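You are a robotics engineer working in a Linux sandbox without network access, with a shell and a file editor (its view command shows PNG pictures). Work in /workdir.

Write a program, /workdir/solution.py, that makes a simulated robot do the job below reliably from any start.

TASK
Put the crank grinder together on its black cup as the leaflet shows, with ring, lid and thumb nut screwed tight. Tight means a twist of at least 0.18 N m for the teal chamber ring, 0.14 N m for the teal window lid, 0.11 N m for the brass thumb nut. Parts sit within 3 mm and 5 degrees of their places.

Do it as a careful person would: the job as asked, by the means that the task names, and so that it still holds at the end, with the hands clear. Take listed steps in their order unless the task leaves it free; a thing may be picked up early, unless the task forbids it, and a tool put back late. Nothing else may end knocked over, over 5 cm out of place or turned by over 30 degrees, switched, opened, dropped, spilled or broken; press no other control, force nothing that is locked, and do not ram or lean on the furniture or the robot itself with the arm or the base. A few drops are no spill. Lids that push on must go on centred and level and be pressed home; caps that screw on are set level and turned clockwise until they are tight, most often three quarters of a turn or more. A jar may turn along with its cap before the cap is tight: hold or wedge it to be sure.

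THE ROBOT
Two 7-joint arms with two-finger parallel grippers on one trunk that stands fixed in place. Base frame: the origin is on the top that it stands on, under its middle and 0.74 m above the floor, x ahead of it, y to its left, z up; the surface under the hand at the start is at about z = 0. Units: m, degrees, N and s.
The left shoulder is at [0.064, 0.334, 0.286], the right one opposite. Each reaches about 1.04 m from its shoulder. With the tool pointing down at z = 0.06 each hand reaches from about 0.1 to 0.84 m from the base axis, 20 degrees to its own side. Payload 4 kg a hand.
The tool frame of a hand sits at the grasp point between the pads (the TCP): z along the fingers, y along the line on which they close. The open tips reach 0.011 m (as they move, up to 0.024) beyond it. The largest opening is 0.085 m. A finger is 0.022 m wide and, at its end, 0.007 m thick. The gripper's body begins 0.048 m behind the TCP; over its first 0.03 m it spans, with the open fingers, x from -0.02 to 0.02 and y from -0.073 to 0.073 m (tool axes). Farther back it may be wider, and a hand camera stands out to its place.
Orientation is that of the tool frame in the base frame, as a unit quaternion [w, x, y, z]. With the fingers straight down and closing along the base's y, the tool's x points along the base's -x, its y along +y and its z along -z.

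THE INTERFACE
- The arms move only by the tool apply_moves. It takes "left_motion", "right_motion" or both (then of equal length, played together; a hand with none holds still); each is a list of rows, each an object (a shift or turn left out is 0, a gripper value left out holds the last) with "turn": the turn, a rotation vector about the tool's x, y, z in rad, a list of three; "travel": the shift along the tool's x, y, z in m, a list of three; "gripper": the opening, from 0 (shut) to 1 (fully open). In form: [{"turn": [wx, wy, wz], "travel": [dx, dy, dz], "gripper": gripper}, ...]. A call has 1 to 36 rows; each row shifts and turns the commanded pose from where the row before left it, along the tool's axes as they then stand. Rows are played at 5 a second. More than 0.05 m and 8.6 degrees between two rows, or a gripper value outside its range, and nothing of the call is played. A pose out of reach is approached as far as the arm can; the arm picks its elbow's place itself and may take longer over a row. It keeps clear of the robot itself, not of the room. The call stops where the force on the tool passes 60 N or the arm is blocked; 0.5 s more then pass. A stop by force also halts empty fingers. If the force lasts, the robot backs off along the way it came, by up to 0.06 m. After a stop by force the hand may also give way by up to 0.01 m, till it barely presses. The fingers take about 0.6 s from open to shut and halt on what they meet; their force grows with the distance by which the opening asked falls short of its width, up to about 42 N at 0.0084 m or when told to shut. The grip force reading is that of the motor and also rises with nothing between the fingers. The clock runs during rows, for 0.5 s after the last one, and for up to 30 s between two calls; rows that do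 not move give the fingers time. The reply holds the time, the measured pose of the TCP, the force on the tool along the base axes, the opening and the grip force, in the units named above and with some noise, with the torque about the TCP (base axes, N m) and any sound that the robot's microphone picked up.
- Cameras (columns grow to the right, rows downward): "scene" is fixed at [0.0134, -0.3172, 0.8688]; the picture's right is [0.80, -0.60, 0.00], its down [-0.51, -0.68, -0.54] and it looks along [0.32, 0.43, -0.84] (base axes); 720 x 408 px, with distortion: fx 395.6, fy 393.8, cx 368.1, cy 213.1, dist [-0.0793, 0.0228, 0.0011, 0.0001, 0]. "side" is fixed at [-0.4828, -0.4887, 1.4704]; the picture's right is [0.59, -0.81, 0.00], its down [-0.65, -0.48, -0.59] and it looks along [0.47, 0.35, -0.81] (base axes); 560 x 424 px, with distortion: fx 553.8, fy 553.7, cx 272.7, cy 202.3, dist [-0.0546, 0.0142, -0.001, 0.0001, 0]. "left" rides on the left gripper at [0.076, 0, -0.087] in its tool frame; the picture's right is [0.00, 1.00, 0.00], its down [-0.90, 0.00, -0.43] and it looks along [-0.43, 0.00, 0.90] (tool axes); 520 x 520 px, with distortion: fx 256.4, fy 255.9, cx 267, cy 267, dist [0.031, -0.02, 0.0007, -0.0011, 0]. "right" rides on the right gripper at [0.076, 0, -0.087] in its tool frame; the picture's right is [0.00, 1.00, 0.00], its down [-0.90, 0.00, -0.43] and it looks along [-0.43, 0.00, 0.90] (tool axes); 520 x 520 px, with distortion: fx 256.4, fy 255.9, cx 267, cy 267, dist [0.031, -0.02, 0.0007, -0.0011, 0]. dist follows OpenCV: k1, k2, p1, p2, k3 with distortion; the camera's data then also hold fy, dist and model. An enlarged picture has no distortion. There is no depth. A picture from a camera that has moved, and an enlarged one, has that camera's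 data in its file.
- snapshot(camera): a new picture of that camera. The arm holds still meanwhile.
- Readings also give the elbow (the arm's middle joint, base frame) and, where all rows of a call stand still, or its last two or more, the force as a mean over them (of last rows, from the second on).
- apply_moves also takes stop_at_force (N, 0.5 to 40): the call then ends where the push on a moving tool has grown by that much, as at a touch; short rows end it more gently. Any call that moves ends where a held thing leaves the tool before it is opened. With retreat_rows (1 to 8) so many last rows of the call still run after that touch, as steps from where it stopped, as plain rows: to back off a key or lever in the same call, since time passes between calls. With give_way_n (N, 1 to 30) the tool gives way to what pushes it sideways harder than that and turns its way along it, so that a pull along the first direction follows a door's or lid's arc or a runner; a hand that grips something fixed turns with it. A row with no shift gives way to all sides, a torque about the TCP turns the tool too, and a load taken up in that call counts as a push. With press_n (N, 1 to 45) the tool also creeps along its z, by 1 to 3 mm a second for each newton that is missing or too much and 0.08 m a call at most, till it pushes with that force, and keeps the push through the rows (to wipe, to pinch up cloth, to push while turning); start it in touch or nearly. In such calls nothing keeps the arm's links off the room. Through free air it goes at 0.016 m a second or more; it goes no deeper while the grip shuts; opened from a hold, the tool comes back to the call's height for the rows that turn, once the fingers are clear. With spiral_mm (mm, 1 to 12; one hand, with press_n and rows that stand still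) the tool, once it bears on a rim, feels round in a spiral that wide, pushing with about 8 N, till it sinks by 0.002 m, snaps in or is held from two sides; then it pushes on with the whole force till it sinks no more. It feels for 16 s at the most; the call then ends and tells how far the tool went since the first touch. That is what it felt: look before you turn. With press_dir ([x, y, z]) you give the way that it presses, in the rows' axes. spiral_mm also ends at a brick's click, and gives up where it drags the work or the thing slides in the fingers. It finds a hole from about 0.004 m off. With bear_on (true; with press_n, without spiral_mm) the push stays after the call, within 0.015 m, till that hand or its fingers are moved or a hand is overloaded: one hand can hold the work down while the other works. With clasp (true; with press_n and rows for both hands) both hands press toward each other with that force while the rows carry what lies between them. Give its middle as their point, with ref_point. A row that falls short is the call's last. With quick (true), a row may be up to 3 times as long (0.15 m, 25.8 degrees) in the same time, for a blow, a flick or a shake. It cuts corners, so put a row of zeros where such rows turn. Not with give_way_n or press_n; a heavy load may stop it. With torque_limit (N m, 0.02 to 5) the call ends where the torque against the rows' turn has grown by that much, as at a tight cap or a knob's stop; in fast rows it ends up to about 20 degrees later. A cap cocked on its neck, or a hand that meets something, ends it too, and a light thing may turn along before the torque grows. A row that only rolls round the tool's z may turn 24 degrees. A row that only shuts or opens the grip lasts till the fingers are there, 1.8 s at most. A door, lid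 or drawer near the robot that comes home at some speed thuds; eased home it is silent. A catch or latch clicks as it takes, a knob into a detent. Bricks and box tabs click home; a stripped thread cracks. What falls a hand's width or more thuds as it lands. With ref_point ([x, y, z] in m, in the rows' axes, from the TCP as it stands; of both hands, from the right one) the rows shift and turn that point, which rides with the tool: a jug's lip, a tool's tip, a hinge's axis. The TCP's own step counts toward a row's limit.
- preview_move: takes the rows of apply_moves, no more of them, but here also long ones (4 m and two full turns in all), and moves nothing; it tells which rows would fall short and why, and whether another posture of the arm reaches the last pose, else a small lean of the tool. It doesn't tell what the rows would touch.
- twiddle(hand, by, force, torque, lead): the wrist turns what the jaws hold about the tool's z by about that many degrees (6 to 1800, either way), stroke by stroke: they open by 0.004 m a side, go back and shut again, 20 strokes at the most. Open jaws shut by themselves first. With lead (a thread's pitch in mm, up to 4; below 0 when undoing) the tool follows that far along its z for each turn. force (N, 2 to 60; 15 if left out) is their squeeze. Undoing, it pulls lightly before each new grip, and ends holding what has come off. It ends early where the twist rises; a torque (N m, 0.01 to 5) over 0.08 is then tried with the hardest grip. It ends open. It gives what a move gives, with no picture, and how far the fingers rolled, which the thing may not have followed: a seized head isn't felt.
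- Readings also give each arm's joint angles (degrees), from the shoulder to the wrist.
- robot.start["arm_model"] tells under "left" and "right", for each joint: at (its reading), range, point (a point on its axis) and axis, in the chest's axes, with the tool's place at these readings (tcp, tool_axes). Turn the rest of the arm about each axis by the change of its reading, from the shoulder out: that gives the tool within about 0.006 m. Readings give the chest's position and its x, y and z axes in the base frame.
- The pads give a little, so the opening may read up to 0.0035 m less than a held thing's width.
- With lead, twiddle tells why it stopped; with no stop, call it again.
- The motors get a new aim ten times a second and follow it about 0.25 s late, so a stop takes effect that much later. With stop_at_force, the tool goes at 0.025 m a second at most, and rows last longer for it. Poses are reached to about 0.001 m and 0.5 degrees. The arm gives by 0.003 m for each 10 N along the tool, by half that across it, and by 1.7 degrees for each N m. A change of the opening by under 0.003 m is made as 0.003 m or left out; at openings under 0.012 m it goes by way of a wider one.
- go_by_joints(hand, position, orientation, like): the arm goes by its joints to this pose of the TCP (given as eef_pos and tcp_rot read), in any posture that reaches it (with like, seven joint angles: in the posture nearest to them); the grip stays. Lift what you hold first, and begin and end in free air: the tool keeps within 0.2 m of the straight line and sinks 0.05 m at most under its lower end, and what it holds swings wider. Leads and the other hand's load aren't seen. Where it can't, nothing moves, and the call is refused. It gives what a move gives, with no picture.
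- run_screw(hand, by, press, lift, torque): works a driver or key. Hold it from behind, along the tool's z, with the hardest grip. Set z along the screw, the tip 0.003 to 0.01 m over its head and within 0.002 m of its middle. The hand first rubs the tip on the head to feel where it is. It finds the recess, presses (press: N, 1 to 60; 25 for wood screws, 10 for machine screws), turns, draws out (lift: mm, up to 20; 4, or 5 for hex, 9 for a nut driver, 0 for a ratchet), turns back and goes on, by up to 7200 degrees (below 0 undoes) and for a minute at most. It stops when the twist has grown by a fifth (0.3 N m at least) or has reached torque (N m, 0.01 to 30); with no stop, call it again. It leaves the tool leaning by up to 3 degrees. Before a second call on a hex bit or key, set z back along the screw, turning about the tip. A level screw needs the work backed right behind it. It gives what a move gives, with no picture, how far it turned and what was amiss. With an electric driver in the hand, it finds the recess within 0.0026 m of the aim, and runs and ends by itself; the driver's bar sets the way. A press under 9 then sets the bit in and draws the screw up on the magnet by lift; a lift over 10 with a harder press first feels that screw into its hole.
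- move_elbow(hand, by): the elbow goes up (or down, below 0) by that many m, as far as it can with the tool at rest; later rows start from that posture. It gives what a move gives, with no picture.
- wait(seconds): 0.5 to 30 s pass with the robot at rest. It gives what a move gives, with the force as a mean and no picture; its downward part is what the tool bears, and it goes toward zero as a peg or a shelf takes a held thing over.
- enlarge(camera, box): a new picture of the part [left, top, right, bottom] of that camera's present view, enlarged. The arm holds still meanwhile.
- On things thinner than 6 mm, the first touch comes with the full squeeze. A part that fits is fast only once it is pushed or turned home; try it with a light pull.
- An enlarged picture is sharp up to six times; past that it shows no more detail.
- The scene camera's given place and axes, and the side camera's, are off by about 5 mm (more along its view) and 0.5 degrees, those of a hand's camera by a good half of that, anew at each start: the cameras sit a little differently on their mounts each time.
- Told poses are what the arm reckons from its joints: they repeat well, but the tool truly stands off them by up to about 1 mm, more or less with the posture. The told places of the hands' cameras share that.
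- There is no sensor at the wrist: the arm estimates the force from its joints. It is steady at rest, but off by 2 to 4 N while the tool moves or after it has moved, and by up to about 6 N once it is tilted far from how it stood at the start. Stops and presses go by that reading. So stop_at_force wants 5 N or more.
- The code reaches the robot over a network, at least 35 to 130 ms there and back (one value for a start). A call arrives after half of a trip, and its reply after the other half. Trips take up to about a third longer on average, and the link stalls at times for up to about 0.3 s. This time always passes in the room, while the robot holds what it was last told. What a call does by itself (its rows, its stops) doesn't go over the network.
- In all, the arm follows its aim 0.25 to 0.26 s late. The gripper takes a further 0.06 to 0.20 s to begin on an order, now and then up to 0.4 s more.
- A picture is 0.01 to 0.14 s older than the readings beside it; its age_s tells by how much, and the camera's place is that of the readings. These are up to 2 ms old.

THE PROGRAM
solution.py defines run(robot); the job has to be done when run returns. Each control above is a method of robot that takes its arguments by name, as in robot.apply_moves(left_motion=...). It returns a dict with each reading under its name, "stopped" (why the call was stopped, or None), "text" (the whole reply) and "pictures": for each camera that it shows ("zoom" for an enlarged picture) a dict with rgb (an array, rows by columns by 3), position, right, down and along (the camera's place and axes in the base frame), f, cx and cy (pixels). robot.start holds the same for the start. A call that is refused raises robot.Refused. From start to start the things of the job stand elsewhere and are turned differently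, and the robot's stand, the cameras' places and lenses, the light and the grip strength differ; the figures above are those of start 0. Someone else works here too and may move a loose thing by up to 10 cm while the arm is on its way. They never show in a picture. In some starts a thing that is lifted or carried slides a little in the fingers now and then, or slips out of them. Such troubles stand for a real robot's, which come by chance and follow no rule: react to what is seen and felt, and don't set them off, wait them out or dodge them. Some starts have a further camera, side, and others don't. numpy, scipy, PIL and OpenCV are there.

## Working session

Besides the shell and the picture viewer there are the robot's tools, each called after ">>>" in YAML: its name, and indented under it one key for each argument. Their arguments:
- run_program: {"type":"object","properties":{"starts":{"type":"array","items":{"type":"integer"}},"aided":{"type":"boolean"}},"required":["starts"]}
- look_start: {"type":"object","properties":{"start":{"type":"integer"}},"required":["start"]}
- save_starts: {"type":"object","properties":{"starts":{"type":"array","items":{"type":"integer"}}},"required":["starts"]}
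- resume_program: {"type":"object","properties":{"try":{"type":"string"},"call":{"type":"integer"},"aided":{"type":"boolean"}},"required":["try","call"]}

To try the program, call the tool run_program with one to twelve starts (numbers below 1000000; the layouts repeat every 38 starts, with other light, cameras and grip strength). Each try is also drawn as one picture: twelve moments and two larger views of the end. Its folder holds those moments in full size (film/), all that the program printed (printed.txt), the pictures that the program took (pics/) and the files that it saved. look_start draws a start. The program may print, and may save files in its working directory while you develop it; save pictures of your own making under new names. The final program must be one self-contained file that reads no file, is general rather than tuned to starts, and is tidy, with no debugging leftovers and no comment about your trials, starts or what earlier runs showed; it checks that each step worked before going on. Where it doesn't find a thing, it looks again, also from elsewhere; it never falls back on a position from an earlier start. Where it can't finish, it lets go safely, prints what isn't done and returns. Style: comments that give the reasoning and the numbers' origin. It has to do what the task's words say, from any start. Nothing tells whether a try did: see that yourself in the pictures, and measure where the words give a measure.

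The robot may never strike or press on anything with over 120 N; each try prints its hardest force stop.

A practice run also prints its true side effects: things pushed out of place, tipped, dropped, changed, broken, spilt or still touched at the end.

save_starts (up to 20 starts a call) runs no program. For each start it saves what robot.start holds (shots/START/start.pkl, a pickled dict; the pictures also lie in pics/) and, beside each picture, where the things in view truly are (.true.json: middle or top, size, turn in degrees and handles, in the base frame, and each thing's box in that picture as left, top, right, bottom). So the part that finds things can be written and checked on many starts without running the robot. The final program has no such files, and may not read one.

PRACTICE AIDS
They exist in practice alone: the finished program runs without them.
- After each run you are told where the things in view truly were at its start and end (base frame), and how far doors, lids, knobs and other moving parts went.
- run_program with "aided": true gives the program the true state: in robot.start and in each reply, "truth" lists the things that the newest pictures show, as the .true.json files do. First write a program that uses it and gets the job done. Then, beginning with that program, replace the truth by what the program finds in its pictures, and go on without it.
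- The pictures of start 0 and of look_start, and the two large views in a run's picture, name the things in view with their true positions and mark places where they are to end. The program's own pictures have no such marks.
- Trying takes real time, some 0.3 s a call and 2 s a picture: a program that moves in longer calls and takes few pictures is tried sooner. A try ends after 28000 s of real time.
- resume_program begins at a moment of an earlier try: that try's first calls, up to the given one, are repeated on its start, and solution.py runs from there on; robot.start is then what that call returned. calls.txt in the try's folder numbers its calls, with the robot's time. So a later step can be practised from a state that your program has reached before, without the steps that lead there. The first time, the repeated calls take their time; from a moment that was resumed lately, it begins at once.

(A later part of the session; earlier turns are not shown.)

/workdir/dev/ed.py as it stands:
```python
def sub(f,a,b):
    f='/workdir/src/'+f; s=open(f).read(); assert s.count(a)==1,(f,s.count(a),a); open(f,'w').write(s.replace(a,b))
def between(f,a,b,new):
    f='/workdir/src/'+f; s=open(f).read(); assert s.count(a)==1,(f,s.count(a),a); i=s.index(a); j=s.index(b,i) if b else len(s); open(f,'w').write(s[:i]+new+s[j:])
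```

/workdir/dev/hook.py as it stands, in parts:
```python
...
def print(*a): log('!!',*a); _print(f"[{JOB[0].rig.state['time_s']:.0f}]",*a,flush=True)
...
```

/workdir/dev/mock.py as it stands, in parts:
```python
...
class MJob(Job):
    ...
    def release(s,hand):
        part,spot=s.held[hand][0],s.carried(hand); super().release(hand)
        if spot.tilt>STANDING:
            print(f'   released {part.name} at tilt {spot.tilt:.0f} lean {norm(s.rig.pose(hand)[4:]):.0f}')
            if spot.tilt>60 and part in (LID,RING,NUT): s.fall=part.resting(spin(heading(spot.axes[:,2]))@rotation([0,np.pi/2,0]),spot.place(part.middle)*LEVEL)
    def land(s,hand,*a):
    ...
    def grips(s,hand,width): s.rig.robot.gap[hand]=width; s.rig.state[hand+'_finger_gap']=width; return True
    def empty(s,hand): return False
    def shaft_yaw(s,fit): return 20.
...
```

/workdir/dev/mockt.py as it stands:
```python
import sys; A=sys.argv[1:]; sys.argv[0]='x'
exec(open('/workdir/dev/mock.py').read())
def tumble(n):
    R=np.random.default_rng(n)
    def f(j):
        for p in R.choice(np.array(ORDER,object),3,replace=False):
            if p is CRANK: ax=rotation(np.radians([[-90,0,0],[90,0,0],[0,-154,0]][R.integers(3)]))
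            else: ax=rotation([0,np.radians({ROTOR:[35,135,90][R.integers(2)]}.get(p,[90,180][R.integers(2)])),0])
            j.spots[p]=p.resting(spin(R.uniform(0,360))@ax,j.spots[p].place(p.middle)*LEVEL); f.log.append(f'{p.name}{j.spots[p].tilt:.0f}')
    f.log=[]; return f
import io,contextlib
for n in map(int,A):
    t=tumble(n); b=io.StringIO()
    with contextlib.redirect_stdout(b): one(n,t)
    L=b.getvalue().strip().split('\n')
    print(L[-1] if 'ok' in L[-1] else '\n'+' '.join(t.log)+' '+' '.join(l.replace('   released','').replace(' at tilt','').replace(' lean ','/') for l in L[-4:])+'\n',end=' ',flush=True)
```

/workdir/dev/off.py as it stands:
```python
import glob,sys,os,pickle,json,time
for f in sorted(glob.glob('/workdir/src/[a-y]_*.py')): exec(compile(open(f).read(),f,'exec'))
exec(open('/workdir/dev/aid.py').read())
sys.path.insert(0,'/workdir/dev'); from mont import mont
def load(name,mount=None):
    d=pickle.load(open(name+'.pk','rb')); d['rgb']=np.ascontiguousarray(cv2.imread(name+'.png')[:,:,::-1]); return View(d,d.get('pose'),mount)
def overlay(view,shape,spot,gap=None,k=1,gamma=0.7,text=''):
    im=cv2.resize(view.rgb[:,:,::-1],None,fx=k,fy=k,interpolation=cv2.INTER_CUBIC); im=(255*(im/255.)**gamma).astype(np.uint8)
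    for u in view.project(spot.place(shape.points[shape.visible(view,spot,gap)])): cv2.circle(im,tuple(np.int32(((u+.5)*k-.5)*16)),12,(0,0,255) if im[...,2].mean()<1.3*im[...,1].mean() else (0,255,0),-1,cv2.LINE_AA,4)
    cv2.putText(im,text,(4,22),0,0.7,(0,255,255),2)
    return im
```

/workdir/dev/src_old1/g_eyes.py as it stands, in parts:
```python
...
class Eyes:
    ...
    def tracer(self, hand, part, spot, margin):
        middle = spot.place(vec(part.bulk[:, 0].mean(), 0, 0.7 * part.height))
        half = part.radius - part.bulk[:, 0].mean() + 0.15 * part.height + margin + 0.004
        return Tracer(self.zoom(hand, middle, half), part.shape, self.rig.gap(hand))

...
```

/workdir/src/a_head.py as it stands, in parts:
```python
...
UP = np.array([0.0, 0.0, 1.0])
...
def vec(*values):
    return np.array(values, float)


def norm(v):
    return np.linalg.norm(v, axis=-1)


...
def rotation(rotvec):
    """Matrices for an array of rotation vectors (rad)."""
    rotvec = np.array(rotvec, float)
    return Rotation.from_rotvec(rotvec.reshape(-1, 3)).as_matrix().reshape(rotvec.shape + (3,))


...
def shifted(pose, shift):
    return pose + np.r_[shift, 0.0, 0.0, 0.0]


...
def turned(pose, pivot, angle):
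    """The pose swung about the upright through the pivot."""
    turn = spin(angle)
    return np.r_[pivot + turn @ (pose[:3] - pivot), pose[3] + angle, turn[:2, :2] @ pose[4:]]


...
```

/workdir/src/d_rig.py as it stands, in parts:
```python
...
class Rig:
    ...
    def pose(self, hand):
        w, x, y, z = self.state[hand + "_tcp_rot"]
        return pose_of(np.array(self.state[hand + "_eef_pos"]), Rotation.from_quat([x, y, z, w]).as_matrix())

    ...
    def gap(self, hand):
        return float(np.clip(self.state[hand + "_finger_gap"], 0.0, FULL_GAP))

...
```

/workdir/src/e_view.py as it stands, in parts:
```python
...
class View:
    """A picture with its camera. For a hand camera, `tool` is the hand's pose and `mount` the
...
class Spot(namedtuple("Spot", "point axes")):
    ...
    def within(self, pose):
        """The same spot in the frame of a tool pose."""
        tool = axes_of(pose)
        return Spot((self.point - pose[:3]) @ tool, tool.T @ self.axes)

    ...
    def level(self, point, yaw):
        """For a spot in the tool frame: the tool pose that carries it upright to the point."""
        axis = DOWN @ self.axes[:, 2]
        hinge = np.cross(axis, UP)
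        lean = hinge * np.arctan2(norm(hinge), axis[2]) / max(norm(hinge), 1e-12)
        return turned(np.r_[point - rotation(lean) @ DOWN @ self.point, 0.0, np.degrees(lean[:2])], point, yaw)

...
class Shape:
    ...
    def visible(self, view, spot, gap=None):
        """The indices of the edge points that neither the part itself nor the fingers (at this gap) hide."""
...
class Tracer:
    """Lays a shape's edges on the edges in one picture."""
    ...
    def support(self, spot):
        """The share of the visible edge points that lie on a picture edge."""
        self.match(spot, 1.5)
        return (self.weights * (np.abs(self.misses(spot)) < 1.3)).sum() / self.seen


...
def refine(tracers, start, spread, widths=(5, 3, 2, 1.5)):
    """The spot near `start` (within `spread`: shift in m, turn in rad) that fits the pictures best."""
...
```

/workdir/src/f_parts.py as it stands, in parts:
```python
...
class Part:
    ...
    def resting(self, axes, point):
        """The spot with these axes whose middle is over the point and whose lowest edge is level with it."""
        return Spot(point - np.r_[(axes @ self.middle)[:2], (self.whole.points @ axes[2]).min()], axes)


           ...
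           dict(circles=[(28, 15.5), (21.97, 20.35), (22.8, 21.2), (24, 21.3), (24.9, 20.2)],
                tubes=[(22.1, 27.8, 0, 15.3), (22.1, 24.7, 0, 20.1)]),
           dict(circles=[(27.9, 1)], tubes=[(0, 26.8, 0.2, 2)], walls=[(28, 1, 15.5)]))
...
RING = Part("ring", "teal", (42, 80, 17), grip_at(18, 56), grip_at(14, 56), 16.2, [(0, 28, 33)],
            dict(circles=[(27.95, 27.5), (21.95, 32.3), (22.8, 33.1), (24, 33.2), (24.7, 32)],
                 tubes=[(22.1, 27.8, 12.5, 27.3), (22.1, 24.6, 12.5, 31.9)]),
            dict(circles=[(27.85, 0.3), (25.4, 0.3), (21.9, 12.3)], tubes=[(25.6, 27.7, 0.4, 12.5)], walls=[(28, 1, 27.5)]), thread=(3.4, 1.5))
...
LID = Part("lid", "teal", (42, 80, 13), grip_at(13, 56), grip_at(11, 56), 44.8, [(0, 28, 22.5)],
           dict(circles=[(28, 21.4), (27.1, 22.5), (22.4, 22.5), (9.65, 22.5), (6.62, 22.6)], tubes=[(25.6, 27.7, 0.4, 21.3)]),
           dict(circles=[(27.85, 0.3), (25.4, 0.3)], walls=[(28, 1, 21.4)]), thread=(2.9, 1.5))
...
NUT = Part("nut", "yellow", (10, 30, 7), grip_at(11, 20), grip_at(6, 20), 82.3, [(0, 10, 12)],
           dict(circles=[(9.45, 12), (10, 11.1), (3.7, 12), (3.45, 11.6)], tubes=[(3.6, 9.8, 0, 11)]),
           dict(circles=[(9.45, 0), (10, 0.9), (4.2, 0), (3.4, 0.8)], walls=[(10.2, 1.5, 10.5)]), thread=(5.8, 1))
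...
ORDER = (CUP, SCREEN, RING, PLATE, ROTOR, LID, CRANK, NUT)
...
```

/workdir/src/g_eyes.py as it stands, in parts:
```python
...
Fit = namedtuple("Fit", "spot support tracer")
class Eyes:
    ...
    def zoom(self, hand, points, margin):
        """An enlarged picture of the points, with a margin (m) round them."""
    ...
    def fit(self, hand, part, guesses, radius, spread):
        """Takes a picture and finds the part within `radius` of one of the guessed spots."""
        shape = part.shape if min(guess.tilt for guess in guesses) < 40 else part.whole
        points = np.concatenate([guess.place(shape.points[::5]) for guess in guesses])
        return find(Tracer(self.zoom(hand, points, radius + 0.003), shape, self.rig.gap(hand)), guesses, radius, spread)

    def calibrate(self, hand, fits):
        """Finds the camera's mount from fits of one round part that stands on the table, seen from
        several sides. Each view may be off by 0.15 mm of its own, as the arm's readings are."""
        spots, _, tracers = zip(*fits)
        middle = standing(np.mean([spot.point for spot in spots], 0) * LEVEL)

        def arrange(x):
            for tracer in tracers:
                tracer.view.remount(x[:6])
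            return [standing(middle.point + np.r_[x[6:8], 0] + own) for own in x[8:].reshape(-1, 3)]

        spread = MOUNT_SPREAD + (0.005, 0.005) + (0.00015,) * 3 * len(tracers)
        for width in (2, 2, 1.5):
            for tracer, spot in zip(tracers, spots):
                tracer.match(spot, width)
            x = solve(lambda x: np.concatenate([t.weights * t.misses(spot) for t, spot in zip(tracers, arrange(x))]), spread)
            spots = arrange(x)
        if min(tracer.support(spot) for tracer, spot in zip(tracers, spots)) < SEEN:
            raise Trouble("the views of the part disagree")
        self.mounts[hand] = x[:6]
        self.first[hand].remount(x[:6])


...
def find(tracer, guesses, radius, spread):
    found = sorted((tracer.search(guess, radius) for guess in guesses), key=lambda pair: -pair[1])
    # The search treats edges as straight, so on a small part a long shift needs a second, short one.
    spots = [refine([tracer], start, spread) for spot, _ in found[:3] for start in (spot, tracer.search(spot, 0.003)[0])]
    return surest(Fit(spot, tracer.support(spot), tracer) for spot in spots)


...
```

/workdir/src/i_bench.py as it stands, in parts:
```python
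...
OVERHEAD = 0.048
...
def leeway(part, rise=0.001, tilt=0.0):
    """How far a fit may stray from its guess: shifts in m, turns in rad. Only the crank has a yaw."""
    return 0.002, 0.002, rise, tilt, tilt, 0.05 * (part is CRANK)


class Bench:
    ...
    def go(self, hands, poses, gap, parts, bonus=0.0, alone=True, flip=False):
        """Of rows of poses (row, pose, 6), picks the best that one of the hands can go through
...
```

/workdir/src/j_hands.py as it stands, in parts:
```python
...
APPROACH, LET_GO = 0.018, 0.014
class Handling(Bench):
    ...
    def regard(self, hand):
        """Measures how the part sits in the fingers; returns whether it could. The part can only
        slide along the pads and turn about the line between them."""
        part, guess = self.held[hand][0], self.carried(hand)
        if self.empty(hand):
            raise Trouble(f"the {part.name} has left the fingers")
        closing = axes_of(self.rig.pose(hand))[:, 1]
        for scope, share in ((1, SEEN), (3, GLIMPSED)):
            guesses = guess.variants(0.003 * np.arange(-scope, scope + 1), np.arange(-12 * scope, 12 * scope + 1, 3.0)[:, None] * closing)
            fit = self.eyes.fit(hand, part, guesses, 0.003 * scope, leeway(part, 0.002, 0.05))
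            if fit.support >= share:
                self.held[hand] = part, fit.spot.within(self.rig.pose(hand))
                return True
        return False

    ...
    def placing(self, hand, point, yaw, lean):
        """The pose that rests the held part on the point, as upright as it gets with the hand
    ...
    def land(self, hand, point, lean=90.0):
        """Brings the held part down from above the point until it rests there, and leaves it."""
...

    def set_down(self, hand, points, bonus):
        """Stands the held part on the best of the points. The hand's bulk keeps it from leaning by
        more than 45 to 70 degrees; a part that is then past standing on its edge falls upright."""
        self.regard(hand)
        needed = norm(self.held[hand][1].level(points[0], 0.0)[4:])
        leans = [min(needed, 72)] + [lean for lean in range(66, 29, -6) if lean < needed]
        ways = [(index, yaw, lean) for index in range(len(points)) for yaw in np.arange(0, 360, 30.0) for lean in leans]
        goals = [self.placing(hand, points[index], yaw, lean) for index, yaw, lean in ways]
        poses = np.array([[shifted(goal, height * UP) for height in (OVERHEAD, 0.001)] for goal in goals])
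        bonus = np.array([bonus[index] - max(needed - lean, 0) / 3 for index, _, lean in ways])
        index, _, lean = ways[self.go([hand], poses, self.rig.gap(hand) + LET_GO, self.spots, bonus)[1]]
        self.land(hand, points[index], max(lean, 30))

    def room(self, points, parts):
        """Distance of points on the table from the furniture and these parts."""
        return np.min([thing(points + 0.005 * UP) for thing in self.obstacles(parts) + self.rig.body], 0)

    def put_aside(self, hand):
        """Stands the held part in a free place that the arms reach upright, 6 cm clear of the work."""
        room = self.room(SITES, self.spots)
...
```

View /tmp/m.png

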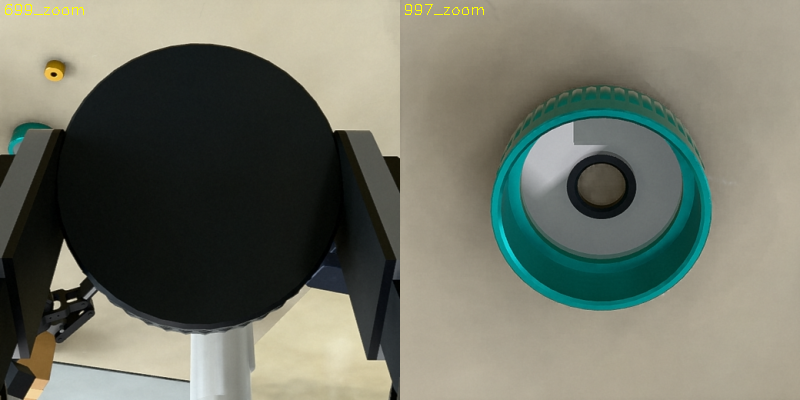

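```bash
cd /workdir && python3 - <<'EOF'
import sys; sys.path.insert(0,'dev')
from ed import *
sub('f_parts.py','tubes=[(22.1, 27.8, 0, 15.3), (22.1, 24.7, 0, 20.1)]','tubes=[(22.1, 27.8, 1, 15.3), (22.1, 24.7, 1, 20.1)]')
between('g_eyes.py','''        return find(Tracer(self.zoom(''','''
    def calibrate''','''        try:
            return find(Tracer(self.zoom(hand, points, radius + 0.003), shape, self.rig.gap(hand)), guesses, radius, spread)
        except Trouble:
            return Fit(guesses[0], 0.0, None)
''')
sub('g_eyes.py','''finds the part within `radius` of one of the guessed spots."""''','''finds the part within `radius` of one of the guessed spots.
        A part that is out of the picture has no support."""''')
sub('j_hands.py','''                self.held[hand] = part, fit.spot.within(self.rig.pose(hand))
                return True
''','''                # Seen face on, a round part hardly shows its tilt: in doubt it has not turned.
                kept = refine([fit.tracer], guess, leeway(part, 0.002, 0.02))
                spot = kept if fit.tracer.support(kept) > fit.support - 0.03 else fit.spot
                self.held[hand] = part, spot.within(self.rig.pose(hand))
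                return True
''')
between('j_hands.py','''    def set_down(self, hand, points, bonus):''','''    def room(self''','''    def set_down(self, hand, points, bonus):
        """Stands the held part on the best of the points. The hand's bulk keeps it from leaning by more
        than 45 to 70 degrees. A part left tilted falls upright if its weight is inside its lower rim:
        up to 76 degrees for the flat ones, 52 for the tall ones. Failing that it is laid on its side,
        4 degrees past level so that it sinks back, and is righted from there next time."""
        self.regard(hand)
        part, inside = self.held[hand]
        needed, limit = norm(inside.level(points[0], 0.0)[4:]), 52 if part in (RING, LID, NUT) else 76
        costs = {lean: (needed - lean) / 3 + 20 * (needed - lean > limit) for lean in np.minimum(np.arange(30, 73, 6), needed)}
        if needed > 94:
            costs[needed - 94] = 30
        ways = list(product(range(len(points)), np.arange(0, 360, 30.0), costs))
        goals = [self.placing(hand, points[index], yaw, lean) for index, yaw, lean in ways]
        poses = np.array([[shifted(goal, height * UP) for height in (OVERHEAD, 0.001)] for goal in goals])
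        bonus = np.array([bonus[index] - costs[lean] for index, _, lean in ways])
        index, _, lean = ways[self.go([hand], poses, self.rig.gap(hand) + LET_GO, self.spots, bonus)[1]]
        self.land(hand, points[index], lean if lean < needed else needed + 15)

''')
EOF
python3 - <<'EOF'
exec(open('/workdir/dev/off.py').read())
pic=dict(rgb=np.zeros((520,520,3),np.uint8),f=500,cx=260,cy=260,position=vec(0,0,.13),right=vec(1,0,0),down=vec(0,-1,0),along=vec(0,0,-1)); v=View(pic)
for p in ORDER: print(p.name,[len(p.whole.visible(v,p.resting(rotation([0,np.radians(t),0]),0*UP))) for t in (0,10,45,90,135,170,180)],end=' ')
EOF
sed -i 's/if spot.tilt>60 and part in (LID,RING,NUT): s.fall=part.resting(spin(heading(spot.axes\[:,2\]))@rotation(\[0,np.pi\/2,0\])/if spot.tilt>55 and part in (LID,RING,NUT): s.fall=part.resting(spin(heading(spot.axes[:,2]))@rotation([0,np.pi\/2 if spot.tilt>88 else np.pi,0])/; s/    def empty(s,hand): return False/    def empty(s,hand): return False\n    def regard(s,hand): return True/' dev/mock.py; export OMP_NUM_THREADS=1;  python3 dev/mockt.py 12 24 1 3 & python3 dev/mockt.py 13 9 2 4; wait
```

```text
cup [483, 483, 510, 256, 170, 107, 107] screen [350, 340, 364, 223, 346, 333, 343] ring [571, 608, 597, 265, 416, 385, 385] plate [402, 402, 460, 262, 312, 265, 265] rotor [193, 247, 246, 248, 227, 188, 163] lid [499, 499, 522, 211, 454, 393, 393] crank [386, 404, 347, 424, 364, 312, 324] nut [209, 229, 229, 210, 204, 245, 210] 
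screen90 plate90 nut180 released screen 54/48  plate 36/60  nut 94/26 12  worst 1 ['set_down', 'land', 'lower']
 
crank154 lid90 nut180 released crank 40/72  nut 94/26 13  worst -0 ['set_down', 'land', 'lower']
 24ok 9ok 1ok 2ok 4ok 
cup180 screen90 rotor35 released cup 72/54 3  worst -1 ['set_down', 'land', 'lower']
 
```

```bash
cd /workdir && wc -l src/*.py && ls dev && ls runs | tail -20
```

```text
   113 src/a_head.py
   144 src/c_arm.py
   267 src/d_rig.py
   235 src/e_view.py
   103 src/f_parts.py
   112 src/g_eyes.py
   134 src/h_survey.py
   269 src/i_bench.py
   196 src/j_hands.py
   186 src/k_build.py
   192 src/l_screw.py
    90 src/m_job.py
  2041 total
aid.py
build.sh
dbg.py
e1.py
e10.py
e11.py
e12.py
e13.py
e2.py
e3.py
e4.py
e5.py
e6.py
e7.py
e8.py
e9.py
ed.py
fit1.py
fit2.py
fit3.py
fit4.py
hook.py
kin0.py
lay.py
lib0.py
low.py
ly.py
mock.py
mockall.sh
mockt.py
mont.py
off.py
refit.py
resume.py
show.py
src_old1
src_old2
src_old3
src_old4
st.py
sv.py
t_cal.py
t_col.py
t_held.py
t_leaf.py
t_leaf2.py
t_ly.py
t_mask.py
t_mut.py
t_nut.py
t_plan.py
t_start.py
t_sv.py
winds.py
x_base.py
035_start13
035_start4
035_start54
036_start13
036_start4
036_start54
037_start0
037_start13
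037_start16
037_start2
037_start21
037_start29
037_start39
037_start65
038_start18
038_start4
038_start45
038_start51
038_start59
038_start9
```

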